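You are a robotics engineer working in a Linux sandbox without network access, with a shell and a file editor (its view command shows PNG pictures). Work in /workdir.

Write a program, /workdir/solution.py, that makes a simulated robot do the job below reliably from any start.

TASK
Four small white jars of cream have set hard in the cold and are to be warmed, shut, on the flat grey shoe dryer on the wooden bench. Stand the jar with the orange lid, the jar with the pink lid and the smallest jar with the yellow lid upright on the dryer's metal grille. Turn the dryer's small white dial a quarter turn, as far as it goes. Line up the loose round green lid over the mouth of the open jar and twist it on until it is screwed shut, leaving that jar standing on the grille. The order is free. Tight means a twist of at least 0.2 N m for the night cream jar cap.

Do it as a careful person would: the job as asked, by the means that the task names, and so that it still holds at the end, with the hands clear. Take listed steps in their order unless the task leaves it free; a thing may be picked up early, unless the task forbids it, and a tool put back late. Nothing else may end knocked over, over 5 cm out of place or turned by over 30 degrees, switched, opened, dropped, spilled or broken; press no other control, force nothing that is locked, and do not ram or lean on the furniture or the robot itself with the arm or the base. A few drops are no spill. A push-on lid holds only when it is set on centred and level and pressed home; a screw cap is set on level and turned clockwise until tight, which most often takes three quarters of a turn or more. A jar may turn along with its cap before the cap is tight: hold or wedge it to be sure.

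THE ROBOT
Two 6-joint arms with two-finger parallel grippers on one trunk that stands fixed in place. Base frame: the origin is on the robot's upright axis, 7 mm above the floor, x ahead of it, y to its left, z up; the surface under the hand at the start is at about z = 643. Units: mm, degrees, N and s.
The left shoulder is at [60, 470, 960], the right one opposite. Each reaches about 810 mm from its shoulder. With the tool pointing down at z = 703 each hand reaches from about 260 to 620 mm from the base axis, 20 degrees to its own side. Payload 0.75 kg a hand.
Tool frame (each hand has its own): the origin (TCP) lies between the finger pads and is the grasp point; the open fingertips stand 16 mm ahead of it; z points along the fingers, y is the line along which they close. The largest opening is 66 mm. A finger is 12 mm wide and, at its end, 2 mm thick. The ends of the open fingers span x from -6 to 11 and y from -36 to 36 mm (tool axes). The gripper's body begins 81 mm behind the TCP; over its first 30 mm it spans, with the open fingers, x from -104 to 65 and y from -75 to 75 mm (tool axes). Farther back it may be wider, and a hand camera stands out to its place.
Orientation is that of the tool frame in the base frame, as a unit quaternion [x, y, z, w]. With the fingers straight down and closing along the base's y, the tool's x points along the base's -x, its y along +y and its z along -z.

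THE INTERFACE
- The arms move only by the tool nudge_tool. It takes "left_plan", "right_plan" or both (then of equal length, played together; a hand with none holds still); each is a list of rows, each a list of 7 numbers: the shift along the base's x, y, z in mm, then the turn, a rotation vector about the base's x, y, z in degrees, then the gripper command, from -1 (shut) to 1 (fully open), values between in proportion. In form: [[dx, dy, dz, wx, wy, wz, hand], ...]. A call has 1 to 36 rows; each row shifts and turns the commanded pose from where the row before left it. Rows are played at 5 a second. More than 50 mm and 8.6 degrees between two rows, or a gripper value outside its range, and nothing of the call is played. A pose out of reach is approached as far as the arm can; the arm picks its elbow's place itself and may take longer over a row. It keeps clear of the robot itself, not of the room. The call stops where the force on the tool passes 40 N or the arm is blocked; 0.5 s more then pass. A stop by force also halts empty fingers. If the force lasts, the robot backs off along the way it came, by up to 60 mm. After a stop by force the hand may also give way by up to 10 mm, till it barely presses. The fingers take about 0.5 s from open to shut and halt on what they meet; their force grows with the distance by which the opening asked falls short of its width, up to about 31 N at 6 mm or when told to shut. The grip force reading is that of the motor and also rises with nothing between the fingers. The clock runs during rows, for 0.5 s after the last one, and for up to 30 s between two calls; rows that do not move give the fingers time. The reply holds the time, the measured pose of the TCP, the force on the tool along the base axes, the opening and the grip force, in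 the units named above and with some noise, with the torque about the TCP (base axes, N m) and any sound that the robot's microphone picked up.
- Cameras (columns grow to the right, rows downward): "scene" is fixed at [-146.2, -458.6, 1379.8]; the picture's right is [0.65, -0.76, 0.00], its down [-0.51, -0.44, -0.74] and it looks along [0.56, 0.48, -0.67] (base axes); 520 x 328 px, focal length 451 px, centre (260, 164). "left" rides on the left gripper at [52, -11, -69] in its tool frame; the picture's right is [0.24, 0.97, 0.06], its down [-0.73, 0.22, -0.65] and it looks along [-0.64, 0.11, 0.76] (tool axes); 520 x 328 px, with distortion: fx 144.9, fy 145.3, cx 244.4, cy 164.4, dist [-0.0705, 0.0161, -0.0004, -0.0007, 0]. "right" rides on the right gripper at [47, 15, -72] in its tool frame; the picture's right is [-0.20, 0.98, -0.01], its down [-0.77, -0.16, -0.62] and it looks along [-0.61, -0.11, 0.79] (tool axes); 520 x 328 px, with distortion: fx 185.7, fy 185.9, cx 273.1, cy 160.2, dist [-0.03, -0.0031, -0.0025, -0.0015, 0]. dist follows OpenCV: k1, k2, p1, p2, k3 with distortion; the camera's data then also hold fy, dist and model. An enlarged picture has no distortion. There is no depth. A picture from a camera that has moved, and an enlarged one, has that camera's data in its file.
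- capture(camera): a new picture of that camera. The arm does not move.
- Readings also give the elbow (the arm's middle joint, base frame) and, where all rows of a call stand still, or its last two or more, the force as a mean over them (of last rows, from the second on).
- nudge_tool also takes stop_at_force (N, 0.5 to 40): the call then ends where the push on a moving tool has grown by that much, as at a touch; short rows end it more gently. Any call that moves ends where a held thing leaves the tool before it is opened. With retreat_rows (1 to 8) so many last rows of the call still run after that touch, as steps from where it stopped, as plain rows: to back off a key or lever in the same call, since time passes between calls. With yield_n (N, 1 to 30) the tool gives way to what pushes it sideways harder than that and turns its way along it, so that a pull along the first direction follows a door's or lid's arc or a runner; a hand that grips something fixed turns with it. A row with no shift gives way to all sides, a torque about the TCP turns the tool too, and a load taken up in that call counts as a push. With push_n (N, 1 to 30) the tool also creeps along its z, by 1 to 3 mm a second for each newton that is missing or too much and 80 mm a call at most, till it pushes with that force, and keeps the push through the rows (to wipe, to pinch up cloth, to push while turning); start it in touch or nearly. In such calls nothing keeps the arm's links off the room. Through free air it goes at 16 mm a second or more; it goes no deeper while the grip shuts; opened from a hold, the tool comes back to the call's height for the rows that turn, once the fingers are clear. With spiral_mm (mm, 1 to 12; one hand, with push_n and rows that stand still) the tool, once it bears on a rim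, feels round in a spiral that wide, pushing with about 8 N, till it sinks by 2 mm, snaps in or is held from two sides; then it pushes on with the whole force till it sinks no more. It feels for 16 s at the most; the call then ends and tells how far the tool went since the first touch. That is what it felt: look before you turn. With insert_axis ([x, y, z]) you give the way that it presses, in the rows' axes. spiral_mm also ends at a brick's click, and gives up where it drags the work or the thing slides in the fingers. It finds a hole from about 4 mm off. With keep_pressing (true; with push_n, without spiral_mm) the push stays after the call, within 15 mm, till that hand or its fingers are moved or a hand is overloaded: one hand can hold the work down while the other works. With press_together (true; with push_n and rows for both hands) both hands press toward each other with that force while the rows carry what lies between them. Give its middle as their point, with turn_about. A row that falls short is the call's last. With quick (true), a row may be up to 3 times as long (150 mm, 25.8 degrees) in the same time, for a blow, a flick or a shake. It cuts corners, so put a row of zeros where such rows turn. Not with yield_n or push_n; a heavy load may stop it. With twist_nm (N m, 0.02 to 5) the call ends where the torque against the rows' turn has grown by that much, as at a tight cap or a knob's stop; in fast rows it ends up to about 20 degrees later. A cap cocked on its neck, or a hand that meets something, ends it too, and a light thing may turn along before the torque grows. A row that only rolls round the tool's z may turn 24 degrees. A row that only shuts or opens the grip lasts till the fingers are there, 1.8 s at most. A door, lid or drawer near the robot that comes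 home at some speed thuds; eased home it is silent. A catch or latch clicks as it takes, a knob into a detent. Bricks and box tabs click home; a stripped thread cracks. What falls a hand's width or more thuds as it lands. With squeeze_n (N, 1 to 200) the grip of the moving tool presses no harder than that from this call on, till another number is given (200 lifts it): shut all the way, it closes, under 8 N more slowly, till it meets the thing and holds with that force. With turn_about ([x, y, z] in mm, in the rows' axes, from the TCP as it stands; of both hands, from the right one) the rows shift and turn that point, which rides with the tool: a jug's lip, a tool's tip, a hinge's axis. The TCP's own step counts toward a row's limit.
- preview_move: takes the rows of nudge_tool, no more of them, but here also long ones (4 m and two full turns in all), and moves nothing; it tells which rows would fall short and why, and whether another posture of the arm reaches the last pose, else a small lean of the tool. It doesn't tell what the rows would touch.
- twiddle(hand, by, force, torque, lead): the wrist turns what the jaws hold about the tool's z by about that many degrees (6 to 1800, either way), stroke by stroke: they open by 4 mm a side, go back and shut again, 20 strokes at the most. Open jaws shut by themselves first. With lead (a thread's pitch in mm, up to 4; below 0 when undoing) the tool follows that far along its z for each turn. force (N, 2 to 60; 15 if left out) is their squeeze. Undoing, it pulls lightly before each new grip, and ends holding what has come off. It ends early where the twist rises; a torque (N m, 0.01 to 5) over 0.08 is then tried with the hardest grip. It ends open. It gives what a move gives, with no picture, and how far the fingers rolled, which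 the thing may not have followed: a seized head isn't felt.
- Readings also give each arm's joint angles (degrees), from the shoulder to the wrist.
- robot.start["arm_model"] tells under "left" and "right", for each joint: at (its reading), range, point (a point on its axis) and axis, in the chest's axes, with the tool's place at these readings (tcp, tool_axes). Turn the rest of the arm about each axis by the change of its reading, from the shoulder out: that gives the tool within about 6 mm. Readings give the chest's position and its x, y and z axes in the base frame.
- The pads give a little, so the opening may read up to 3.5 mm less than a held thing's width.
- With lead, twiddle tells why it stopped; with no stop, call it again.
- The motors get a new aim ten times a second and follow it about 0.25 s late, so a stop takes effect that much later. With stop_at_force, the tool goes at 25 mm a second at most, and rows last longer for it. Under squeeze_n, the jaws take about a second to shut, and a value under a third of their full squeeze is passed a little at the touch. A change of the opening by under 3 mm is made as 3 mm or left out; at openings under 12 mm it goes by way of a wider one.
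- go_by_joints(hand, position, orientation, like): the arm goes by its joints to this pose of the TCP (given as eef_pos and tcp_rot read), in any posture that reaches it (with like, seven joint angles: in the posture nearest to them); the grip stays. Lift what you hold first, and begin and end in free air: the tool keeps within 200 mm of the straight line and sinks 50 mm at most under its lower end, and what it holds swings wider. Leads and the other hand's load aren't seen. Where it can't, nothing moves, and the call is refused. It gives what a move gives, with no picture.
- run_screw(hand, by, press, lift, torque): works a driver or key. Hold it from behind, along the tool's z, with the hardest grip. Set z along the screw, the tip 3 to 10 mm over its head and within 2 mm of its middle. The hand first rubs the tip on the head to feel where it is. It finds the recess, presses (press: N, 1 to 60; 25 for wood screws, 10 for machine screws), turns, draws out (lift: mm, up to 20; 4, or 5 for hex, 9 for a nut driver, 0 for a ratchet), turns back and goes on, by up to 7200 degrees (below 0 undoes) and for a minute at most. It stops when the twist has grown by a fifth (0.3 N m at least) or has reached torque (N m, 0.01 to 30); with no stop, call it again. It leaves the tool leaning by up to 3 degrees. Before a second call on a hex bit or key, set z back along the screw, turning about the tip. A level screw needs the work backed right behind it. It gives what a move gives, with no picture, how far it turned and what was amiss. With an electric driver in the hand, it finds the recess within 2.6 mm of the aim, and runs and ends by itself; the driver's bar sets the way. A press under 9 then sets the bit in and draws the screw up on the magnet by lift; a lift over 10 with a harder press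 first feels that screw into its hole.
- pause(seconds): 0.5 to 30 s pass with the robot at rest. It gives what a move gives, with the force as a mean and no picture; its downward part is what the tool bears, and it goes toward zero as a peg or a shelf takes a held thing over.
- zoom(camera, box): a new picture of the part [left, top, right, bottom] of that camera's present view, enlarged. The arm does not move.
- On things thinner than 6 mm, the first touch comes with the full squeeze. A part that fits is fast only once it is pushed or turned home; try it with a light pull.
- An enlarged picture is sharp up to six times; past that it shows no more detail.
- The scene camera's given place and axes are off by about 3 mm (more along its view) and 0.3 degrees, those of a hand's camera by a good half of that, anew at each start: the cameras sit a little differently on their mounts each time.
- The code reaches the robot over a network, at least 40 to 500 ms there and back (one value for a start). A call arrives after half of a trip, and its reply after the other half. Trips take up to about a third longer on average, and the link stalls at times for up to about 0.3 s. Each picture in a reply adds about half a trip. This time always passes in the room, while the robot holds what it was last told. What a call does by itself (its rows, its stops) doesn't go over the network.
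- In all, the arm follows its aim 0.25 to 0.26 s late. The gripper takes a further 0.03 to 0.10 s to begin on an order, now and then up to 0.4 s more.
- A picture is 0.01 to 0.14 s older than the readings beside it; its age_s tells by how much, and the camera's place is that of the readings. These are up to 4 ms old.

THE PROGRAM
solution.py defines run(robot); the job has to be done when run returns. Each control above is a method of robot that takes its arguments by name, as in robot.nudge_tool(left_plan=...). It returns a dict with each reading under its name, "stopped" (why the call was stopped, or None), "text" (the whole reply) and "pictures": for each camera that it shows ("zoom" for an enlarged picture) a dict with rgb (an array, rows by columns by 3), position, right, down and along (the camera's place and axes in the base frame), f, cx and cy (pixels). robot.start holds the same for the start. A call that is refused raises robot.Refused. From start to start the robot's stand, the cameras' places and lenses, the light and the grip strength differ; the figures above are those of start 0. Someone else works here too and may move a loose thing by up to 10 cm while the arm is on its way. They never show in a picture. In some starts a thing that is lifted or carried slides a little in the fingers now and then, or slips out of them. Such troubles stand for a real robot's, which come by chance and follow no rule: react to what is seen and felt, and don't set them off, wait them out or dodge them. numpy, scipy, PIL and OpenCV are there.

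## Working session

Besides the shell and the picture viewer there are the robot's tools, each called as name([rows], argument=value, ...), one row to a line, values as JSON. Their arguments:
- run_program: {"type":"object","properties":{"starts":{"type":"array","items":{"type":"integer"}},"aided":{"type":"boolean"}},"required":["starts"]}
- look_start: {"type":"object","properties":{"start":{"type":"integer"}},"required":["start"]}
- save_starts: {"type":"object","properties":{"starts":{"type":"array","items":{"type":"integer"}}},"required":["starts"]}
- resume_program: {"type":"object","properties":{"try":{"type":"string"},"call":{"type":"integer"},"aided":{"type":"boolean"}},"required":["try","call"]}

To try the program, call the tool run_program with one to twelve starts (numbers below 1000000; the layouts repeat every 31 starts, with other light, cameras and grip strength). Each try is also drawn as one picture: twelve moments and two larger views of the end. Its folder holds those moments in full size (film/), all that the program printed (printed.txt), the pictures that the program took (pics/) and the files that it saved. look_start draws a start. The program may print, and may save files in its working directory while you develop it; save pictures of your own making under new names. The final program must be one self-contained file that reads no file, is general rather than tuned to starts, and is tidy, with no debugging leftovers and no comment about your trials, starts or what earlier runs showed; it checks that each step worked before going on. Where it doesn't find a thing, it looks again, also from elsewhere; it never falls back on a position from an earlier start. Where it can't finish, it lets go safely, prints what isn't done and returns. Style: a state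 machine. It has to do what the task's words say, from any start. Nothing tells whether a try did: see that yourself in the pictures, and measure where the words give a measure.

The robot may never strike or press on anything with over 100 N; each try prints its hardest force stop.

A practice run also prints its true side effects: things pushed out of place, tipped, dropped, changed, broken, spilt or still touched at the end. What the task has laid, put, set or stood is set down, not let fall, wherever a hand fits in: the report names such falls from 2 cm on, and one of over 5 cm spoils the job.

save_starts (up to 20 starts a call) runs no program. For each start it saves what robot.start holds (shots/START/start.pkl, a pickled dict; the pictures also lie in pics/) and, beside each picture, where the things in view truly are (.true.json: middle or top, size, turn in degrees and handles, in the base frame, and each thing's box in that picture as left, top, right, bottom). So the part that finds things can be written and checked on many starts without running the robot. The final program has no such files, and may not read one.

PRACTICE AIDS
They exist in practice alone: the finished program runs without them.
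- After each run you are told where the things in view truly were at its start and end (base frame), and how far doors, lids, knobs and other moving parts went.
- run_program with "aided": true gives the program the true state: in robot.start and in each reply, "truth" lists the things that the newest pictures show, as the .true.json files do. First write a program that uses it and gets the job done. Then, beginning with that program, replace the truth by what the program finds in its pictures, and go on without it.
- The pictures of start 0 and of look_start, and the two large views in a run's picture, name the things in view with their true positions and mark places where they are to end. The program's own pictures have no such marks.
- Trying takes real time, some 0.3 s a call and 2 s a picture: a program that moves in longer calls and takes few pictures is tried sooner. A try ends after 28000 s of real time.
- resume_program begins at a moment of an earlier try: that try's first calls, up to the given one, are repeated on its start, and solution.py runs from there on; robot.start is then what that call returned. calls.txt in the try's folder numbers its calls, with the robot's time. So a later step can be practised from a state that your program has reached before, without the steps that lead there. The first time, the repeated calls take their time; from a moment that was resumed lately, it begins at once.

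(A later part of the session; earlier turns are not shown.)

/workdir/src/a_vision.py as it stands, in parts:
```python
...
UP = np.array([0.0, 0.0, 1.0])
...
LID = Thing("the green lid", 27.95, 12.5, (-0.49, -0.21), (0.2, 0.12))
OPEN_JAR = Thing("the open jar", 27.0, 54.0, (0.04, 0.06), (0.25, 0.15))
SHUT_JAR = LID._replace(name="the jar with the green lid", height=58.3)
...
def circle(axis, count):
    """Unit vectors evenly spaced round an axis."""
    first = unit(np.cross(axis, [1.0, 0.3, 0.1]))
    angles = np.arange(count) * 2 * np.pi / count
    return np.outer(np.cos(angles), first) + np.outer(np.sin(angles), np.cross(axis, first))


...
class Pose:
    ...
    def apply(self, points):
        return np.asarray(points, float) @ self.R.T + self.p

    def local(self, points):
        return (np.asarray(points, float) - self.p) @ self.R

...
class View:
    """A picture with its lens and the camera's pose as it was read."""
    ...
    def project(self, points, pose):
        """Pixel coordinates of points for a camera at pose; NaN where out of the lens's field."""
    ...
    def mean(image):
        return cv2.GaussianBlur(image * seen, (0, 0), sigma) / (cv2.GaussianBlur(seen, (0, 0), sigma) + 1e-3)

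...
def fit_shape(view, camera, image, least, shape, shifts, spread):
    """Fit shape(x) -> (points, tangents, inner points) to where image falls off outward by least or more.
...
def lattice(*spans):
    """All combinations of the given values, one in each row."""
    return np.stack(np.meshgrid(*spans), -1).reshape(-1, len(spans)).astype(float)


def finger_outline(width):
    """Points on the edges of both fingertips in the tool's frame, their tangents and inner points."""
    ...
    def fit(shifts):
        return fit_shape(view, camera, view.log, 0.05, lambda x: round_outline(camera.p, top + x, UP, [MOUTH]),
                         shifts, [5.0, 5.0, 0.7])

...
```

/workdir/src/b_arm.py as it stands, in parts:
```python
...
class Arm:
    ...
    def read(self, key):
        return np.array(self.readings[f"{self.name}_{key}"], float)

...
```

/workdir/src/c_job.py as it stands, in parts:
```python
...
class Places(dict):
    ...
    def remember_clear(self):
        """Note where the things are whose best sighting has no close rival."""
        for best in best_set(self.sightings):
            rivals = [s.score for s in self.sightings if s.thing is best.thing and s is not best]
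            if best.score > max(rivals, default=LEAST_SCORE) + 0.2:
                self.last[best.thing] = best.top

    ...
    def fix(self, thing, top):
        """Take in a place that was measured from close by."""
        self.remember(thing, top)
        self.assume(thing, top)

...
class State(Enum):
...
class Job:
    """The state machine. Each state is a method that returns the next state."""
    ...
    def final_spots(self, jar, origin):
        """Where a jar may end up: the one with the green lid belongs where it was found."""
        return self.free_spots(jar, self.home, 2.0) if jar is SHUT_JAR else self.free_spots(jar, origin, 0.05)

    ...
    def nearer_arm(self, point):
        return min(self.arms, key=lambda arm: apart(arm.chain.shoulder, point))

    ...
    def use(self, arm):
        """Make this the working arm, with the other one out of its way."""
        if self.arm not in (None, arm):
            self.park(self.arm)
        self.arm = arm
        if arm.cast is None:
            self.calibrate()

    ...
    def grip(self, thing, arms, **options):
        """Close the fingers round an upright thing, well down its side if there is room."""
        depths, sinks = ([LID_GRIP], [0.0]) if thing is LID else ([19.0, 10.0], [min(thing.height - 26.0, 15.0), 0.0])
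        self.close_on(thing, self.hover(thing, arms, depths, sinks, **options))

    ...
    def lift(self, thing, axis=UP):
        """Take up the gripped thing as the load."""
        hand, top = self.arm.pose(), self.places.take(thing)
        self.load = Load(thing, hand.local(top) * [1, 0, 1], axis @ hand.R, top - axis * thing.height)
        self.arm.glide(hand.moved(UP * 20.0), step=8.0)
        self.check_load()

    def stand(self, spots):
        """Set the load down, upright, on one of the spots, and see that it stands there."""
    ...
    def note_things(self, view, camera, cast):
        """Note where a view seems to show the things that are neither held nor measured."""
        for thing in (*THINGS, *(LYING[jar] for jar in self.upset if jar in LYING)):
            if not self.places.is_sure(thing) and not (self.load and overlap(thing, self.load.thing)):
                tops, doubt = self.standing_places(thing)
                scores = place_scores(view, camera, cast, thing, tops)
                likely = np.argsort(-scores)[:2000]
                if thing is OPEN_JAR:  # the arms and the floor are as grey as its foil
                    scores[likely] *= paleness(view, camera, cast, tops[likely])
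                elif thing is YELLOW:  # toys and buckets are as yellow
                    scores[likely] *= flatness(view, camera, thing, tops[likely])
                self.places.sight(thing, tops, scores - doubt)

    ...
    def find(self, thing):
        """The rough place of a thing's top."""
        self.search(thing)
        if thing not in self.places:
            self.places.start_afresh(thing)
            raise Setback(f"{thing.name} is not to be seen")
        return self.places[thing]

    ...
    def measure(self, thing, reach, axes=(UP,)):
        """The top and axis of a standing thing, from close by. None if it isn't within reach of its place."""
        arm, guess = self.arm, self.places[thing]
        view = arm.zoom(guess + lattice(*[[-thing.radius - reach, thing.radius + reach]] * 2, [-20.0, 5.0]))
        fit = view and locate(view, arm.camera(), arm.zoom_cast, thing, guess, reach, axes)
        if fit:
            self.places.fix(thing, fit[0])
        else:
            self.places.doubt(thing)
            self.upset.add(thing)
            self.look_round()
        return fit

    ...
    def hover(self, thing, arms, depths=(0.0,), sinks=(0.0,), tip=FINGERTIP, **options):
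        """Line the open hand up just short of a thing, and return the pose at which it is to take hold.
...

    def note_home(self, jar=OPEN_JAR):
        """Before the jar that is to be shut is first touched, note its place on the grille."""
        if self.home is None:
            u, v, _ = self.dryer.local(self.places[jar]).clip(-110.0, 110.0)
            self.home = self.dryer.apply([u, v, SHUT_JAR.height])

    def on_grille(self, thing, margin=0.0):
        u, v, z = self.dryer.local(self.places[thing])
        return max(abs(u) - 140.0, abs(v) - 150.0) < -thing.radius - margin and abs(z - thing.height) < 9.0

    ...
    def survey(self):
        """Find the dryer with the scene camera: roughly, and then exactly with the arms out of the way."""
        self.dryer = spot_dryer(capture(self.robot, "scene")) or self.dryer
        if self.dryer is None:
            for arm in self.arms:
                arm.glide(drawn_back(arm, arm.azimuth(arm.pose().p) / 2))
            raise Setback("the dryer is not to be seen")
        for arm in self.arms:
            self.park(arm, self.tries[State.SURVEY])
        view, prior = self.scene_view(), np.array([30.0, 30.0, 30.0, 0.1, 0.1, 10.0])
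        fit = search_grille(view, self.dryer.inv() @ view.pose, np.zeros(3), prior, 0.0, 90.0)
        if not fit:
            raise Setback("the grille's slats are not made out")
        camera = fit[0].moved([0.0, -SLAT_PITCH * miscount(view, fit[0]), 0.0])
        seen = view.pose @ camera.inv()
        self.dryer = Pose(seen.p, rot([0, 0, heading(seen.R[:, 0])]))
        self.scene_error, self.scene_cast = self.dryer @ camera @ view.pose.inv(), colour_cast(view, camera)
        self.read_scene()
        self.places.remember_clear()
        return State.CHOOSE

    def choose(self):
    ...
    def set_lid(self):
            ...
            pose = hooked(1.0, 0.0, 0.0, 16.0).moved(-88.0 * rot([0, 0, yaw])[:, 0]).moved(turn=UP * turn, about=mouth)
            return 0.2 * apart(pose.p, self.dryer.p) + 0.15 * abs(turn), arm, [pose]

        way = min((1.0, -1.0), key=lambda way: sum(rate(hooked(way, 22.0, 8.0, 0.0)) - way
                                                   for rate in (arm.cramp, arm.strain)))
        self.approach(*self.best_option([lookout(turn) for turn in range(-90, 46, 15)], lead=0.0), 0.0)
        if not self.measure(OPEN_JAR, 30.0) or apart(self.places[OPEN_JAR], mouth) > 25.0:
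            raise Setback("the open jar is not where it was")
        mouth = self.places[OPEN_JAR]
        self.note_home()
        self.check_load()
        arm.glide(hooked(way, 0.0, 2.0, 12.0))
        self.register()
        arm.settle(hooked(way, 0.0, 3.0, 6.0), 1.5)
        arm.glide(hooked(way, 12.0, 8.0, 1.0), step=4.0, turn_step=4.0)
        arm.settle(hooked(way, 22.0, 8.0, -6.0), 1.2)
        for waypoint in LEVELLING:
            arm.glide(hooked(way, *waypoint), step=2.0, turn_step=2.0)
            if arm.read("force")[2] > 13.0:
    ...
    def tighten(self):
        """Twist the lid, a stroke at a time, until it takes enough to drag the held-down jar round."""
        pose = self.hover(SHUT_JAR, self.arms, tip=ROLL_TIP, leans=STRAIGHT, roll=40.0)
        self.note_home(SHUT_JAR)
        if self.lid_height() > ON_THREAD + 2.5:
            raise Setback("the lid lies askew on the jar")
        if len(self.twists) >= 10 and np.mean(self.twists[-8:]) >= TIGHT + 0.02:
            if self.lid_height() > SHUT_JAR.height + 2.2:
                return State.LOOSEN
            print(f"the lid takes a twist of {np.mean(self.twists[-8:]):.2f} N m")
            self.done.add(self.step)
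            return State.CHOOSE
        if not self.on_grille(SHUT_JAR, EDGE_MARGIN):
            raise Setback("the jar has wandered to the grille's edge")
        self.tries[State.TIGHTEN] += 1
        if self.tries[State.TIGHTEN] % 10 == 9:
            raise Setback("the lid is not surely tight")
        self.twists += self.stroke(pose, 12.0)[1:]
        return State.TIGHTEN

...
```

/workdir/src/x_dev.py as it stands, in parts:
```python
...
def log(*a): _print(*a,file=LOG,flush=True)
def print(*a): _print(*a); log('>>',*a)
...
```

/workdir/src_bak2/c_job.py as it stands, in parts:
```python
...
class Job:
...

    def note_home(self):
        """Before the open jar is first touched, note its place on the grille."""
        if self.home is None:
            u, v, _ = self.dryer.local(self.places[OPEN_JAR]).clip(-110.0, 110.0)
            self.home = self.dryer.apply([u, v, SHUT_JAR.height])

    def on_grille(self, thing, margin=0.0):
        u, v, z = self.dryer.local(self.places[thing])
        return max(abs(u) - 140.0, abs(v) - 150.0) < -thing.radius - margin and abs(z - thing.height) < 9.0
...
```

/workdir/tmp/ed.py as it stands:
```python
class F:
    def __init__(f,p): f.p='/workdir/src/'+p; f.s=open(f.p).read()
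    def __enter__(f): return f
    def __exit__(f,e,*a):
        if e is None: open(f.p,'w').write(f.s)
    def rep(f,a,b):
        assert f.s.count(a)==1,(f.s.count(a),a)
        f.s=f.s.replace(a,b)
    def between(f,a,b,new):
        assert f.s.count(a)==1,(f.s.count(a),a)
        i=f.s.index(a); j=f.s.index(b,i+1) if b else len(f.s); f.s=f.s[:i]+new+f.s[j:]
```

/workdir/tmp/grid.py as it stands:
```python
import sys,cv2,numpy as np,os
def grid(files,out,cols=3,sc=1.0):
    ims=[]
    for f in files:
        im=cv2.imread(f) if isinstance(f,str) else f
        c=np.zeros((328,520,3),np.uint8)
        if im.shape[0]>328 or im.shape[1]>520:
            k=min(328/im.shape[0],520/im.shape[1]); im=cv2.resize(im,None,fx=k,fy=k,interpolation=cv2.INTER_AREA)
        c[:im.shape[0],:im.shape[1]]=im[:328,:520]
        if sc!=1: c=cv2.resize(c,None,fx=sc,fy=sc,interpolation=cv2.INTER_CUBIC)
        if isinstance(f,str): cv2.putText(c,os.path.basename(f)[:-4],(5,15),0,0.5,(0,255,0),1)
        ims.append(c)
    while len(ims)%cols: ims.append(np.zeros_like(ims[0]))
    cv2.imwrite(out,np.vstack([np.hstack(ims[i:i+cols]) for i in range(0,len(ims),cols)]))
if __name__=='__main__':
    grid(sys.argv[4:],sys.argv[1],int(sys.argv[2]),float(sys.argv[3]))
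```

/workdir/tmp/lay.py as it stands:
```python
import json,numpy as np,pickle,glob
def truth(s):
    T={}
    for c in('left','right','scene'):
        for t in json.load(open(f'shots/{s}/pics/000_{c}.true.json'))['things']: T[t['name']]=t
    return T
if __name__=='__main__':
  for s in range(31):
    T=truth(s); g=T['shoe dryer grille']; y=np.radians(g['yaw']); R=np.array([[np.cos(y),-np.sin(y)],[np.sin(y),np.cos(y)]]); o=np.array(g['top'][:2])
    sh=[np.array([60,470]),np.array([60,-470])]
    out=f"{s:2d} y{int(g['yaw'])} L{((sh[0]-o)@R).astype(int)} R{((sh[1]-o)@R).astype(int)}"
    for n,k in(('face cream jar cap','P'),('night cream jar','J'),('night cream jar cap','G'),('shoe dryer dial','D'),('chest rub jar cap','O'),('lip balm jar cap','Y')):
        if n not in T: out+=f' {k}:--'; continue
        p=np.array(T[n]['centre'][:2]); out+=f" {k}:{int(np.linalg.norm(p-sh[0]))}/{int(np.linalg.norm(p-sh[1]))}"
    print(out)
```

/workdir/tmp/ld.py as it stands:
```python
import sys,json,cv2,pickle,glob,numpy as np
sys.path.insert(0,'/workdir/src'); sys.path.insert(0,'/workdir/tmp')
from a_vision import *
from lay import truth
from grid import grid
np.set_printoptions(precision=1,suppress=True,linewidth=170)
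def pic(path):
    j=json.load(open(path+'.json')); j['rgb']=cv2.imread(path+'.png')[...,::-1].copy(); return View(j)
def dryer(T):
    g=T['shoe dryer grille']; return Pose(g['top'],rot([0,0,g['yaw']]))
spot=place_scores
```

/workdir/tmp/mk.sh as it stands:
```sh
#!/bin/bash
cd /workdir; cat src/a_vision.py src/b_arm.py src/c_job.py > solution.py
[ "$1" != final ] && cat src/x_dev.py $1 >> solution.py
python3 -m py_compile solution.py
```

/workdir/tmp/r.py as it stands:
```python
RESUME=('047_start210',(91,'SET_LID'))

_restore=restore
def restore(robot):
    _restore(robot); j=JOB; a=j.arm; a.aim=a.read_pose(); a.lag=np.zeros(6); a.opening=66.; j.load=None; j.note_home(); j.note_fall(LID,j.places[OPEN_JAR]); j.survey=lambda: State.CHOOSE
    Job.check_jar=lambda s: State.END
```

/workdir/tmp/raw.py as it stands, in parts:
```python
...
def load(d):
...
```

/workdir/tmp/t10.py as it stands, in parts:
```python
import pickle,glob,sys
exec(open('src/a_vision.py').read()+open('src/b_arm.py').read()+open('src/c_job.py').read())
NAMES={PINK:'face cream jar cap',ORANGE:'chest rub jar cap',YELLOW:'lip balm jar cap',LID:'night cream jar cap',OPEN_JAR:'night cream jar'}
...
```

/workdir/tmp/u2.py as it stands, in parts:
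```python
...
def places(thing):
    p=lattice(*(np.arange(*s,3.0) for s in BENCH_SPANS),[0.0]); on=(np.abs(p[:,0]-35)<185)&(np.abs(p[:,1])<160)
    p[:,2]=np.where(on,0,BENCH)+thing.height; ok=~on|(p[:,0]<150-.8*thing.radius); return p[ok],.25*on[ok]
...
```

View /workdir/runs/053_start166/film.png

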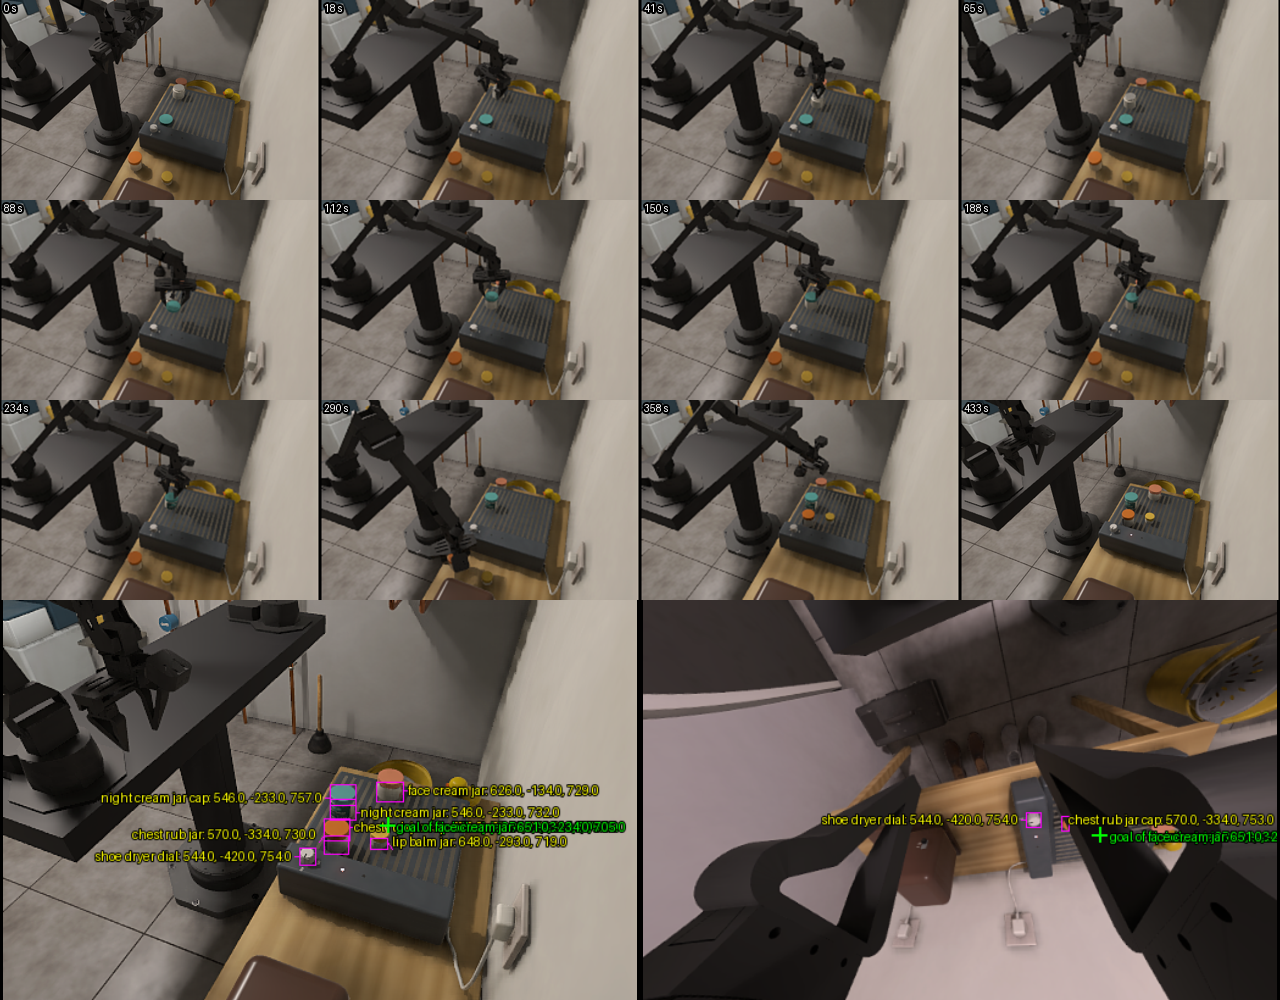

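```bash
cd /workdir && cat tmp/rs.sh; for r in 042_start121 042_start131 041_start126; do echo "## $r"; grep "MOVED\|^==\|measure open\|shut" runs/$r/log.txt | cut -c1-90 | head -24; done; cat > solution.py <<'E'
def run(robot):
    robot.pause(seconds=0.5)
E
```

```text
#!/bin/bash
cd /workdir; echo "RESUME=('$1',($2,'$3'))" > tmp/r.py; [ -n "$4" ] && echo "$4" >> tmp/r.py; bash tmp/mk.sh tmp/r.py
## 042_start121
== SURVEY call 0 t 0 cpu 0
== BRING_NEAR call 10 t 10.9 cpu 1
  measure open [-79.9 -95.5  54.8] err [-0.1  0.2  0.8]
  MOVED night cream jar [-79. -82.  28.] to [ -7. -79.  28.] tilt 0 call 21
  measure open FAILED true at [ -7.4 -91.7  54. ]
  measure open [ -8.1 -92.   55.2] err [-0.6 -0.3  1.2]
  measure open [ -7.8 -92.4  55.1] err [-0.4 -0.7  1.1]
== TAKE_LID call 36 t 40.0 cpu 4
  shut 55.4 grip 19.7
== SET_LID call 55 t 59.7 cpu 5
  measure open [ -6.6 -92.3  55.2] err [ 0.8 -0.6  1.2]
== SCREW call 79 t 87.1 cpu 6
== TIGHTEN call 90 t 107.4 cpu 6
== TIGHTEN call 120 t 156.9 cpu 6
== TIGHTEN call 149 t 200.5 cpu 7
== CHECK_JAR call 157 t 208.3 cpu 7
== CHECK_JAR call 157 t 208.3 cpu 7
== TAKE_JAR call 157 t 208.3 cpu 7
  shut 46.0 grip 19.5
== STAND_JAR call 174 t 228.8 cpu 8
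== CHECK_JAR call 187 t 245.8 cpu 9
== TAKE_JAR call 187 t 245.8 cpu 9
  shut 34.7 grip 20.1
== STAND_JAR call 203 t 265.6 cpu 10
## 042_start131
== SURVEY call 0 t 0 cpu 0
== BRING_NEAR call 12 t 11.3 cpu 1
  measure open [-79.9 -95.3  54.5] err [-0.6  0.1  0.5]
  MOVED night cream jar [-80. -96.  23.] to [-57. -21.  23.] tilt 0 call 21
  measure open FAILED true at [-56.7 -20.   54. ]
  measure open [-55.4 -20.1  54.5] err [ 1.3 -0.1  0.5]
  measure open [-55.7 -20.7  54.7] err [ 1.  -0.7  0.7]
  measure open [-56.5 -21.   55. ] err [ 0.2 -1.   1. ]
  measure open [-56.3 -21.2  54.7] err [ 0.4 -1.2  0.7]
  shut 50.9 grip 32.2
  measure open [ -22.5 -105.5   54.7] err [-0.3 -1.1  0.7]
== TAKE_LID call 67 t 74.3 cpu 6
  shut 54.0 grip 31.3
== SET_LID call 82 t 93.1 cpu 7
  measure open [ -21.4 -104.9   54.7] err [ 0.8 -0.5  0.7]
== SCREW call 103 t 116.5 cpu 8
== TIGHTEN call 114 t 137.1 cpu 8
== TIGHTEN call 143 t 184.6 cpu 9
== TIGHTEN call 169 t 223.8 cpu 9
== CHECK_JAR call 176 t 230.9 cpu 10
== TAKE_JAR call 176 t 230.9 cpu 10
  shut 52.8 grip 31.9
== STAND_JAR call 191 t 249.0 cpu 11
== CHECK_JAR call 201 t 262.0 cpu 12
## 041_start126
== SURVEY call 0 t 0 cpu 1
== BRING_NEAR call 11 t 12.4 cpu 1
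== TAKE_LID call 16 t 18.8 cpu 2
  shut 54.6 grip 28.4
== SET_LID call 35 t 39.6 cpu 4
  measure open FAILED true at [-79.7 -94.6  54. ]
== RECOVER call 42 t 45.3 cpu 5
== BRING_NEAR call 53 t 62.7 cpu 7
  measure open FAILED true at [-79.7 -94.6  54. ]
  measure open [-80.  -95.3  54.9] err [-0.4 -0.7  0.9]
  MOVED night cream jar [-83. -93.  24.] to [  8. -53.  24.] tilt 0 call 65
  measure open FAILED true at [ 11.1 -54.2  54. ]
  measure open [ 10.7 -54.8  54.9] err [-0.4 -0.6  0.9]
  measure open [ 10.9 -55.4  54.5] err [-0.2 -1.2  0.5]
== TAKE_LID call 78 t 89.2 cpu 10
  shut 54.9 grip 28.4
== SET_LID call 96 t 110.2 cpu 10
  measure open [ 11.2 -55.   54.4] err [ 0.1 -0.8  0.4]
== SCREW call 116 t 136.2 cpu 12
== TIGHTEN call 127 t 157.9 cpu 12
== TIGHTEN call 158 t 210.0 cpu 15
== TIGHTEN call 185 t 253.0 cpu 15
== CHECK_JAR call 192 t 260.6 cpu 16
== TAKE_JAR call 192 t 260.6 cpu 16
```

resume_program(try="053_start166", call=25, aided=true)

```text
start 166: the program ran to its end; ended at 28 s after 1 calls; force stops 0; side effects: none; picture: runs/054_start166/film.png
truly, at the start (base frame, mm): chest rub jar middle [519.0, -533.0, 680.0], turned 161.0 degrees; shoe dryer grille top [651.0, -234.0, 705.0], turned -89.0 degrees; lip balm jar middle [646.0, -546.0, 669.0], turned 174.0 degrees; face cream jar middle [533.0, -39.0, 679.0], turned -174.0 degrees; shoe dryer dial middle [544.0, -421.0, 754.0], turned to 0.0 degrees (shut 0.0, open 90.0); night cream jar middle [555.0, -156.0, 732.0], turned -179.0 degrees; night cream jar cap middle [558.0, -326.0, 711.0], turned -179.0 degrees; face cream jar cap middle [533.0, -39.0, 701.0], turned -174.0 degrees; chest rub jar cap middle [519.0, -533.0, 703.0], turned 161.0 degrees; shoe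 dryer middle [652.0, -269.0, 700.0], turned -89.0 degrees; lip balm jar cap middle [646.0, -546.0, 681.0], turned 174.0 degrees
truly, at the end (base frame, mm): chest rub jar middle [519.0, -533.0, 680.0], turned 161.0 degrees; shoe dryer grille top [651.0, -234.0, 705.0], turned -89.0 degrees; lip balm jar middle [646.0, -546.0, 669.0], turned 174.0 degrees; face cream jar middle [533.0, -39.0, 679.0], turned -174.0 degrees; shoe dryer dial middle [544.0, -421.0, 754.0], turned to 0.0 degrees (shut 0.0, open 90.0); night cream jar middle [570.0, -216.0, 732.0], turned -177.0 degrees; night cream jar cap middle [558.0, -326.0, 711.0], turned -179.0 degrees; shoe dryer middle [652.0, -269.0, 700.0], turned -89.0 degrees; face cream jar cap middle [533.0, -39.0, 701.0], turned -174.0 degrees; rubber duck middle [788.0, -41.0, 692.0], turned -155.0 degrees; chest rub jar cap middle [519.0, -533.0, 703.0], turned 161.0 degrees; lip balm jar cap middle [646.0, -546.0, 681.0], turned 174.0 degrees; shoe dryer cord middle [854.0, -495.0, 711.0]; shoe dryer plug middle [879.0, -511.0, 855.0], turned -89.0 degrees
truly, parts that move: shoe dryer dial turns from 0 (shut) to 90 (open) degrees: 0 at the start, 0 to 0 on the way, 0 at the end; shoe polisher switch slides from 0 (shut) to 12 (open) mm: -0 at the start, -0 to -0 on the way, -0 at the end
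```

resume_program(try="053_start166", call=52, aided=true)

```text
start 166: the program ran to its end; ended at 63 s after 1 calls; force stops 0; side effects: none; picture: runs/055_start166/film.png
truly, at the start (base frame, mm): chest rub jar middle [519.0, -533.0, 680.0], turned 161.0 degrees; shoe dryer grille top [651.0, -234.0, 705.0], turned -89.0 degrees; lip balm jar middle [646.0, -546.0, 669.0], turned 174.0 degrees; face cream jar middle [533.0, -39.0, 679.0], turned -174.0 degrees; shoe dryer dial middle [544.0, -421.0, 754.0], turned to 0.0 degrees (shut 0.0, open 90.0); night cream jar middle [555.0, -156.0, 732.0], turned -179.0 degrees; night cream jar cap middle [558.0, -326.0, 711.0], turned -179.0 degrees; face cream jar cap middle [533.0, -39.0, 701.0], turned -174.0 degrees; chest rub jar cap middle [519.0, -533.0, 703.0], turned 161.0 degrees; shoe dryer middle [652.0, -269.0, 700.0], turned -89.0 degrees; lip balm jar cap middle [646.0, -546.0, 681.0], turned 174.0 degrees
truly, at the end (base frame, mm): chest rub jar middle [519.0, -533.0, 680.0], turned 161.0 degrees; shoe dryer grille top [651.0, -234.0, 705.0], turned -89.0 degrees; lip balm jar middle [646.0, -546.0, 669.0], turned 174.0 degrees; face cream jar middle [533.0, -39.0, 679.0], turned -174.0 degrees; shoe dryer dial middle [544.0, -421.0, 754.0], turned to 0.0 degrees (shut 0.0, open 90.0); night cream jar middle [560.0, -224.0, 732.0], turned -177.0 degrees; night cream jar cap middle [558.0, -326.0, 711.0], turned -179.0 degrees; chest rub jar cap middle [519.0, -533.0, 703.0], turned 161.0 degrees
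truly, parts that move: shoe dryer dial turns from 0 (shut) to 90 (open) degrees: 0 at the start, 0 to 0 on the way, 0 at the end
```

resume_program(try="042_start131", call=201, aided=true)

```text
start 131: the program ran to its end; ended at 264 s after 1 calls; force stops 0; side effects: none; picture: runs/056_start131/film.png
truly, at the start (base frame, mm): chest rub jar middle [487.0, -513.0, 684.0], turned -179.0 degrees; shoe dryer grille top [624.0, -213.0, 709.0], turned -91.0 degrees; lip balm jar middle [609.0, -526.0, 673.0], turned -175.0 degrees; face cream jar middle [524.0, -18.0, 683.0], turned -165.0 degrees; shoe dryer dial middle [511.0, -396.0, 758.0], turned to 0.0 degrees (shut 0.0, open 90.0); night cream jar middle [530.0, -132.0, 736.0], turned 179.0 degrees; chest rub jar cap middle [487.0, -513.0, 707.0], turned -179.0 degrees; night cream jar cap middle [528.0, -302.0, 715.0], turned 179.0 degrees; face cream jar cap middle [524.0, -18.0, 705.0], turned -165.0 degrees; lip balm jar cap middle [609.0, -526.0, 685.0], turned -175.0 degrees; shoe dryer middle [624.0, -248.0, 704.0], turned -91.0 degrees
truly, at the end (base frame, mm): chest rub jar middle [487.0, -513.0, 684.0], turned -179.0 degrees; shoe dryer grille top [624.0, -213.0, 709.0], turned -91.0 degrees; face cream jar middle [524.0, -18.0, 683.0], turned -165.0 degrees; shoe dryer dial middle [511.0, -396.0, 758.0], turned to 0.0 degrees (shut 0.0, open 90.0); night cream jar middle [601.0, -152.0, 736.0], turned 44.0 degrees; night cream jar cap middle [601.0, -152.0, 761.0], turned -110.0 degrees; shoe dryer middle [624.0, -248.0, 704.0], turned -91.0 degrees; face cream jar cap middle [524.0, -18.0, 705.0], turned -165.0 degrees; rubber duck middle [781.0, -30.0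, 696.0], turned 179.0 degrees; chest rub jar cap middle [487.0, -513.0, 707.0], turned -179.0 degrees; lip balm jar cap middle [609.0, -526.0, 685.0], turned -175.0 degrees; shoe dryer cord middle [818.0, -480.0, 715.0]; shoe dryer plug middle [843.0, -497.0, 859.0], turned -91.0 degrees
truly, parts that move: shoe dryer dial turns from 0 (shut) to 90 (open) degrees: 0 at the start, 0 to 0 on the way, 0 at the end
```

```bash
cd /workdir && cat > tmp/e1.py <<'E'
def bring_near(self):
    first=self.find(OPEN_JAR).copy()
    self.use(self.nearer_arm(self.find(LID)))
    self.hover(OPEN_JAR,self.arms)
    self.grip(OPEN_JAR,self.arms)
    print('found',self.dryer.local(self.places[OPEN_JAR]))
    self.lift(OPEN_JAR)
    self.stand([(first-UP*54,0.0)])
    return State.FINISH
Job.bring_near=bring_near
E
bash tmp/mk.sh tmp/e1.py
```

```text
(no output)
```

run_program(starts=[166,126,131], aided=true)

```text
start 166: the program ran to its end; ended at 85 s after 67 calls; force stops 0; side effects: none; picture: runs/057_start166/film.png
truly, at the start (base frame, mm): chest rub jar middle [519.0, -533.0, 680.0], turned 161.0 degrees; shoe dryer grille top [651.0, -234.0, 705.0], turned -89.0 degrees; lip balm jar middle [646.0, -546.0, 669.0], turned 174.0 degrees; face cream jar middle [533.0, -39.0, 679.0], turned -174.0 degrees; shoe dryer dial middle [544.0, -421.0, 754.0], turned to 0.0 degrees (shut 0.0, open 90.0); night cream jar middle [555.0, -156.0, 732.0], turned -179.0 degrees; night cream jar cap middle [558.0, -326.0, 711.0], turned -179.0 degrees; face cream jar cap middle [533.0, -39.0, 701.0], turned -174.0 degrees; chest rub jar cap middle [519.0, -533.0, 703.0], turned 161.0 degrees; shoe dryer middle [652.0, -269.0, 700.0], turned -89.0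 degrees; lip balm jar cap middle [646.0, -546.0, 681.0], turned 174.0 degrees
truly, at the end (base frame, mm): chest rub jar middle [519.0, -533.0, 680.0], turned 161.0 degrees; shoe dryer grille top [651.0, -234.0, 705.0], turned -89.0 degrees; lip balm jar middle [646.0, -546.0, 669.0], turned 174.0 degrees; face cream jar middle [533.0, -39.0, 679.0], turned -174.0 degrees; shoe dryer dial middle [544.0, -421.0, 754.0], turned to 0.0 degrees (shut 0.0, open 90.0); night cream jar middle [562.0, -154.0, 732.0], turned -158.0 degrees; night cream jar cap middle [558.0, -326.0, 711.0], turned -179.0 degrees; chest rub jar cap middle [519.0, -533.0, 703.0], turned 161.0 degrees
truly, parts that move: shoe dryer dial turns from 0 (shut) to 90 (open) degrees: 0 at the start, 0 to 0 on the way, 0 at the end; shoe polisher switch slides from 0 (shut) to 12 (open) mm: -0 at the start, -0 to -0 on the way, -0 at the end; water heater thermostat turns from 0 (shut) to 270 (open) degrees: 180 at the start, 180 to 180 on the way, 180 at the end
found [-100.7  -47.2   54.6]
Not done: screw the green lid on tight
Not done: stand the jar with the green lid on the grille
Not done: stand the jar with the orange lid on the grille
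Not done: stand the jar with the yellow lid on the grille
Not done: stand the jar with the pink lid on the grille
Not done: turn the dial as far as it goes

start 126: the program ran to its end; ended at 87 s after 71 calls; force stops 0; side effects: none; picture: runs/057_start126/film.png
truly, at the start (base frame, mm): chest rub jar middle [361.0, -437.0, 668.0], turned -160.0 degrees; shoe dryer grille top [480.0, -119.0, 692.0], turned -89.0 degrees; lip balm jar middle [481.0, -418.0, 657.0], turned -178.0 degrees; face cream jar middle [358.0, 75.0, 667.0], turned -175.0 degrees; shoe dryer dial middle [374.0, -307.0, 741.0], turned to 0.0 degrees (shut 0.0, open 90.0); night cream jar middle [384.0, -41.0, 719.0], turned -179.0 degrees; night cream jar cap middle [387.0, -211.0, 698.0], turned -179.0 degrees; chest rub jar cap middle [361.0, -437.0, 691.0], turned -160.0 degrees; face cream jar cap middle [358.0, 75.0, 689.0], turned -175.0 degrees; lip balm jar cap middle [481.0, -418.0, 669.0], turned -178.0 degrees; shoe dryer middle [481.0, -154.0, 687.0], turned -89.0 degrees; shoe polisher switch middle [399.0, -591.0, 732.0], slid to -0.0 (shut 0.0, open 12.0); shoe dryer plug middle [709.0, -394.0, 842.0], turned -89.0 degrees; shoe polisher middle [478.0, -690.0, 742.0], turned -89.0 degrees; shoe dryer cord middle [684.0, -379.0, 698.0]; rubber duck middle [619.0, 78.0, 680.0], turned 157.0 degrees
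truly, at the end (base frame, mm): chest rub jar middle [361.0, -437.0, 668.0], turned -160.0 degrees; shoe dryer grille top [480.0, -119.0, 692.0], turned -89.0 degrees; lip balm jar middle [481.0, -418.0, 657.0], turned -178.0 degrees; face cream jar middle [358.0, 75.0, 667.0], turned -175.0 degrees; shoe dryer dial middle [374.0, -307.0, 741.0], turned to 0.0 degrees (shut 0.0, open 90.0); night cream jar middle [385.0, -38.0, 719.0], turned -175.0 degrees; night cream jar cap middle [387.0, -211.0, 698.0], turned -179.0 degrees; chest rub jar cap middle [361.0, -437.0, 691.0], turned -160.0 degrees; face cream jar cap middle [358.0, 75.0, 689.0], turned -175.0 degrees
truly, parts that move: shoe dryer dial turns from 0 (shut) to 90 (open) degrees: 0 at the start, 0 to 0 on the way, 0 at the end; shoe polisher switch slides from 0 (shut) to 12 (open) mm: -0 at the start, -0 to -0 on the way, -0 at the end
found [ -18.  -126.6   55.4]
Not done: screw the green lid on tight
Not done: stand the jar with the green lid on the grille
Not done: stand the jar with the orange lid on the grille
Not done: stand the jar with the yellow lid on the grille
Not done: stand the jar with the pink lid on the grille
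Not done: turn the dial as far as it goes

start 131: the program ran to its end; ended at 57 s after 51 calls; force stops 0; side effects: none; picture: runs/057_start131/film.png
truly, at the start (base frame, mm): chest rub jar middle [487.0, -513.0, 684.0], turned -179.0 degrees; shoe dryer grille top [624.0, -213.0, 709.0], turned -91.0 degrees; lip balm jar middle [609.0, -526.0, 673.0], turned -175.0 degrees; face cream jar middle [524.0, -18.0, 683.0], turned -165.0 degrees; shoe dryer dial middle [511.0, -396.0, 758.0], turned to 0.0 degrees (shut 0.0, open 90.0); night cream jar middle [530.0, -132.0, 736.0], turned 179.0 degrees; chest rub jar cap middle [487.0, -513.0, 707.0], turned -179.0 degrees; night cream jar cap middle [528.0, -302.0, 715.0], turned 179.0 degrees; face cream jar cap middle [524.0, -18.0, 705.0], turned -165.0 degrees; lip balm jar cap middle [609.0, -526.0, 685.0], turned -175.0 degrees; shoe dryer middle [624.0, -248.0, 704.0], turned -91.0 degrees
truly, at the end (base frame, mm): chest rub jar middle [487.0, -513.0, 684.0], turned -179.0 degrees; shoe dryer grille top [624.0, -213.0, 709.0], turned -91.0 degrees; face cream jar middle [524.0, -18.0, 683.0], turned -165.0 degrees; shoe dryer dial middle [511.0, -396.0, 758.0], turned to 0.0 degrees (shut 0.0, open 90.0); night cream jar middle [531.0, -128.0, 736.0], turned 176.0 degrees; night cream jar cap middle [528.0, -302.0, 715.0], turned 179.0 degrees; chest rub jar cap middle [487.0, -513.0, 707.0], turned -179.0 degrees
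truly, parts that move: shoe dryer dial turns from 0 (shut) to 90 (open) degrees: 0 at the start, 0 to 0 on the way, 0 at the end
found [-79.6 -95.7  54.6]
Not done: screw the green lid on tight
Not done: stand the jar with the green lid on the grille
Not done: stand the jar with the orange lid on the grille
Not done: stand the jar with the yellow lid on the grille
Not done: stand the jar with the pink lid on the grille
Not done: turn the dial as far as it goes
```

```bash
cd /workdir/tmp && python3 - <<'E'
from ed import F
with F('c_job.py') as f:
    f.between('''    def note_home(self''','''    def on_grille''','''    def note_home(self):
        """Note where the jar that is to be shut first stood, as soon as that is known."""
        top = self.places.last.get(OPEN_JAR, self.places.last.get(SHUT_JAR))
        if self.home is None and top is not None:
            u, v, _ = self.dryer.local(top).clip(-110.0, 110.0)
            self.home = self.dryer.apply([u, v, SHUT_JAR.height])

''')
    f.rep('''            self.places.fix(thing, fit[0])
''','''            self.places.fix(thing, fit[0])
            self.note_home()
''')
    f.rep('''        self.places.remember_clear()
''','''        self.places.remember_clear()
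        self.note_home()
''')
    f.rep('''                if thing is OPEN_JAR:
                    self.note_home()
''','')
    f.rep('''        mouth = self.places[OPEN_JAR]
        self.note_home()
''','''        mouth = self.places[OPEN_JAR]
''')
    f.rep('''        self.note_home(SHUT_JAR)
''','')
    f.rep("belongs where it was found.","belongs where it first stood.")
E
cd /workdir; cat > tmp/v7.py <<'E'
from ld import *
np.set_printoptions(precision=2)
ims=[]
for d in sorted(glob.glob('runs/0[3-5]*')):
    try:
        if 'fit_mount failed' not in open(d+'/log.txt').read(): continue
    except Exception: continue
    for e in pickle.load(open(d+'/data.pkl','rb')):
        if e['tag']!='mount': continue
        v=View(e['pic']); m=v.pose; P,T,I=finger_outline(e['more'][0]); span=np.arange(-8.,8.1)
        x,found=fit_shape(v,m,-v.log.mean(2),0.12,lambda x:(P+x,T,I+x),lattice(span,span,span[::2]),[10.]*3)
        print(d[5:],x,found.reshape(6,-1).mean(1),'%.2f'%found.mean())
        im=np.ascontiguousarray(v.rgb[...,::-1])
        for p,f in zip(v.project(P+x,m),found): cv2.circle(im,tuple(int(a) for a in p),1,(0,255,0) if f else (0,0,255),-1)
        ims.append(cv2.resize(im,(390,246),interpolation=cv2.INTER_AREA))
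ims=ims[-12:]; n=4; ims+=[ims[0]*0]*(-len(ims)%n)
cv2.imwrite('tmp/g.png',np.vstack([np.hstack(ims[i:i+n]) for i in range(0,len(ims),n)]))
E
python3 tmp/v7.py
```

```text
035_start29 [ 3.42  1.06 -1.13] [1.   0.83 1.   0.08 0.67 0.83] 0.74
036_start30 [ 0.98  0.35 -1.13] [0.08 1.   1.   1.   0.67 1.  ] 0.79
038_start114 [-2.73  0.98  5.47] [1.   0.92 1.   0.33 1.   0.33] 0.76
038_start122 [-1.4   0.4   1.14] [1.   0.42 1.   1.   0.17 0.08] 0.61
039_start127 [2.25 0.78 2.24] [0.92 0.5  0.67 0.25 0.75 1.  ] 0.68
039_start128 [ 3.54  2.   -3.65] [0.   1.   1.   1.   0.42 1.  ] 0.74
039_start128 [ 3.7   2.19 -3.48] [0.08 1.   0.25 1.   0.33 1.  ] 0.61
041_start127 [2.43 1.13 0.09] [0.75 0.5  0.67 0.75 0.42 1.  ] 0.68
041_start128 [ 4.02  1.84 -3.4 ] [0.25 1.   1.   1.   0.42 1.  ] 0.78
047_start201 [-1.55  1.53 -0.71] [1.   0.83 1.   0.   1.   0.67] 0.75
047_start203 [-2.39 -0.24  2.5 ] [1.   0.5  1.   1.   0.67 0.  ] 0.69
052_start140 [-0.46  1.65 -0.54] [1.   0.42 1.   1.   0.33 0.25] 0.67
053_start166 [-0.92 -0.11  1.1 ] [1.   0.33 1.   1.   0.5  0.25] 0.68
053_start170 [-2.88  1.49  0.1 ] [1.   0.58 1.   1.   0.42 0.08] 0.68
053_start170 [-1.57  1.25 -0.38] [0.92 0.5  1.   1.   0.25 0.  ] 0.61
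053_start170 [-1.82  2.15  0.71] [0.25 0.5  0.92 1.   0.83 1.  ] 0.75
053_start170 [-1.32  2.07 -1.42] [1.   0.58 1.   0.   1.   1.  ] 0.76
057_start166 [-1.3  -0.38  1.26] [1.   0.42 1.   1.   0.5  0.17] 0.68
057_start166 [-1.21  0.75  1.47] [0.25 0.58 1.   1.   0.5  1.  ] 0.72
```

View /workdir/tmp/g.png

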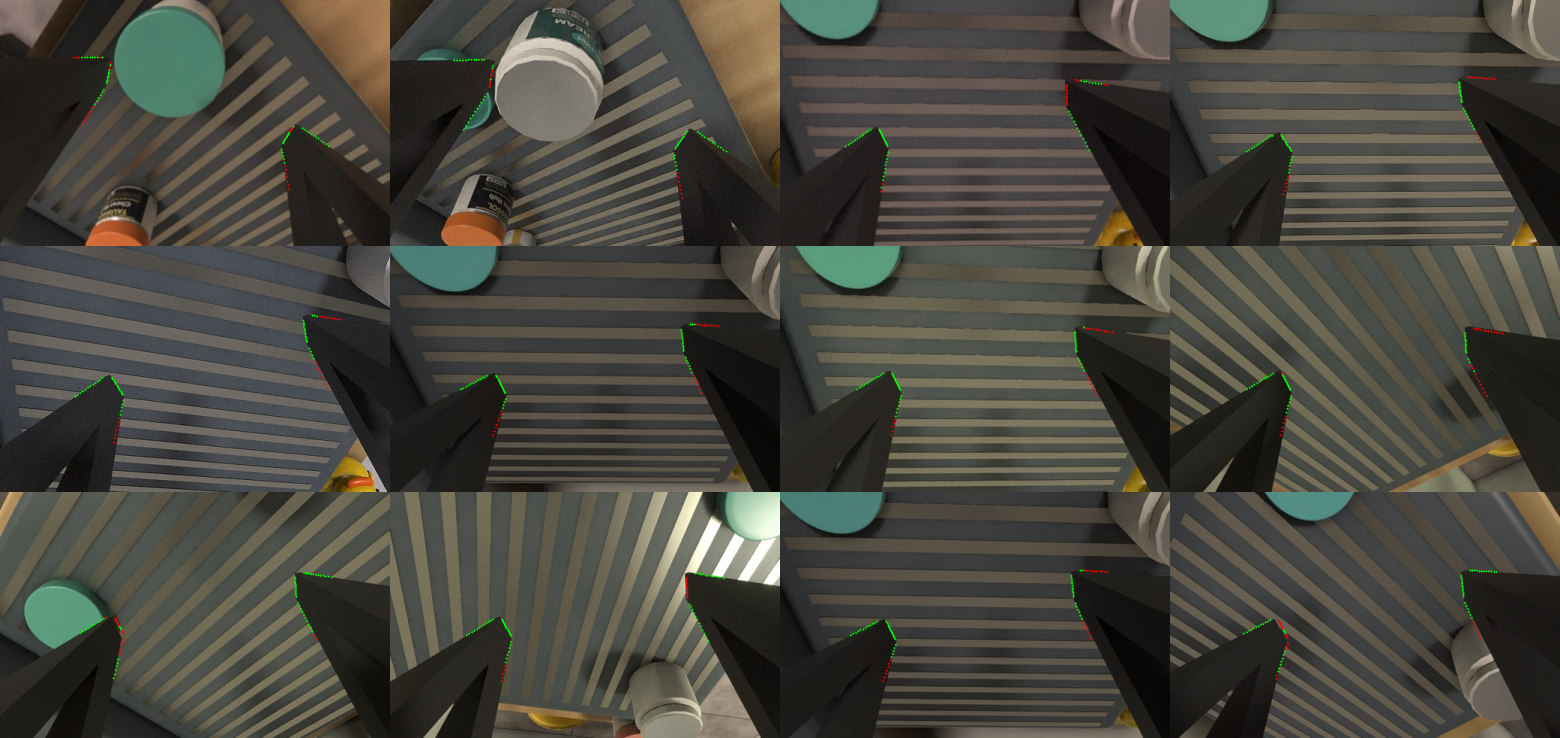

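```bash
cd /workdir; cat > tmp/v8.py <<'E'
from ld import *
import os,time
np.set_printoptions(precision=2)
if not os.path.exists('tmp/v8.pkl'):
    E=[(d,e) for d in sorted(glob.glob('runs/0[3-5]*')) if os.path.exists(d+'/log.txt') and 'fit_mount failed' in open(d+'/log.txt').read() for e in pickle.load(open(d+'/data.pkl','rb')) if e['tag']=='mount']
    pickle.dump(E,open('tmp/v8.pkl','wb'))
for d,e in pickle.load(open('tmp/v8.pkl','rb')):
    v=View(e['pic']); m=v.pose; w=e['more'][0]; P,T,I=finger_outline(w); span=np.arange(-8.,8.1); img=-v.log.mean(2)
    fit=lambda s:fit_shape(v,m,img,0.12,lambda x:(P+x,T,I+x),s,[10.]*3)
    a=fit(lattice(span,span,span[::2]))
    t=time.time(); b=max([fit((a[0]+s)[None]) for s in np.vstack([np.eye(3),-np.eye(3)])*1.5],key=lambda r:r[1].mean()); t=time.time()-t
    S=np.sign(P[:,1:2])*[0,1,0]
    fit4=lambda s:fit_shape(v,m,img,0.12,lambda x:(P+x[:3]+S*x[3],T,I+x[:3]),s,[10.]*3+[1.])
    c=fit4(lattice(span,span,span[::2]))
    print(d[5:],w,*[f'| {r[0]} {r[1].mean():.2f} {r[1].reshape(6,-1).mean(1)[[0,3]].min():.2f}' for r in (a,b,c)],'%.2f'%t)
E
python3 tmp/v8.py
```

```text
035_start29 66.0 | [ 3.42  1.06 -1.13] 0.74 0.08 | [ 3.42  1.06 -1.13] 0.74 0.08 | [2.95 1.07 0.04 0.26] 0.74 0.00 0.13
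036_start30 65.9 | [ 0.98  0.35 -1.13] 0.79 0.08 | [ 0.98  0.35 -1.13] 0.81 0.17 | [ 1.15  0.3  -1.47 -0.11] 0.78 0.00 0.11
038_start114 66.0 | [-2.73  0.98  5.47] 0.76 0.33 | [-2.81  0.92  5.64] 0.82 0.92 | [-2.36  1.07  4.77 -0.22] 0.74 0.17 0.11
038_start122 65.9 | [-1.4   0.4   1.14] 0.61 1.00 | [-1.4   0.4   1.14] 0.61 1.00 | [-1.18  0.5   0.67 -0.17] 0.60 0.92 0.12
039_start127 66.0 | [2.25 0.78 2.24] 0.68 0.25 | [2.25 0.78 2.24] 0.68 0.25 | [2.14 0.81 2.49 0.09] 0.68 0.25 0.12
039_start128 66.0 | [ 3.54  2.   -3.65] 0.74 0.00 | [ 3.54  2.   -3.65] 0.74 0.00 | [ 3.57  1.99 -3.7  -0.02] 0.74 0.00 0.11
039_start128 66.0 | [ 3.7   2.19 -3.48] 0.61 0.08 | [ 3.7   2.19 -3.48] 0.62 0.17 | [ 3.73  2.17 -3.53 -0.02] 0.64 0.08 0.11
041_start127 66.0 | [2.43 1.13 0.09] 0.68 0.75 | [2.43 1.13 0.09] 0.68 0.75 | [1.93 1.05 1.4  0.16] 0.65 0.25 0.12
041_start128 66.0 | [ 4.02  1.84 -3.4 ] 0.78 0.25 | [ 4.02  1.84 -3.4 ] 0.78 0.25 | [ 4.21  1.78 -3.8  -0.16] 0.76 0.17 0.09
047_start201 65.9 | [-1.55  1.53 -0.71] 0.75 0.00 | [-1.54  1.53 -0.73] 0.75 0.00 | [-1.32  1.58 -1.15 -0.15] 0.76 0.00 0.11
047_start203 66.0 | [-2.39 -0.24  2.5 ] 0.69 1.00 | [-2.39 -0.24  2.5 ] 0.69 1.00 | [-2.21 -0.18  2.13 -0.14] 0.69 1.00 0.09
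052_start140 66.0 | [-0.46  1.65 -0.54] 0.67 1.00 | [-0.46  1.65 -0.54] 0.67 1.00 | [-0.33  1.7  -0.8  -0.1 ] 0.67 1.00 0.09
053_start166 65.9 | [-0.92 -0.11  1.1 ] 0.68 1.00 | [-0.92 -0.11  1.1 ] 0.68 1.00 | [-0.84 -0.07  0.92 -0.07] 0.68 1.00 0.09
053_start170 66.0 | [-2.88  1.49  0.1 ] 0.68 1.00 | [-2.88  1.49  0.1 ] 0.68 1.00 | [-2.75  1.52 -0.15 -0.1 ] 0.68 1.00 0.11
053_start170 66.0 | [-1.57  1.25 -0.38] 0.61 0.92 | [-1.57  1.25 -0.38] 0.61 0.92 | [-1.41  1.29 -0.71 -0.13] 0.58 0.92 0.10
053_start170 66.0 | [-1.82  2.15  0.71] 0.75 0.25 | [-1.83  2.15  0.71] 0.75 0.25 | [-2.38  2.07  1.84  0.36] 0.75 0.25 0.12
053_start170 66.0 | [-1.32  2.07 -1.42] 0.76 0.00 | [-1.32  2.07 -1.42] 0.76 0.00 | [-1.06  2.16 -1.93 -0.19] 0.76 0.00 0.11
057_start166 65.9 | [-1.3  -0.38  1.26] 0.68 1.00 | [-1.3  -0.38  1.26] 0.68 1.00 | [-1.21 -0.34  1.05 -0.08] 0.68 1.00 0.09
057_start166 65.9 | [-1.21  0.75  1.47] 0.72 0.25 | [-1.21  0.75  1.46] 0.72 0.25 | [-1.3   0.7   1.7   0.09] 0.74 0.25 0.12
```

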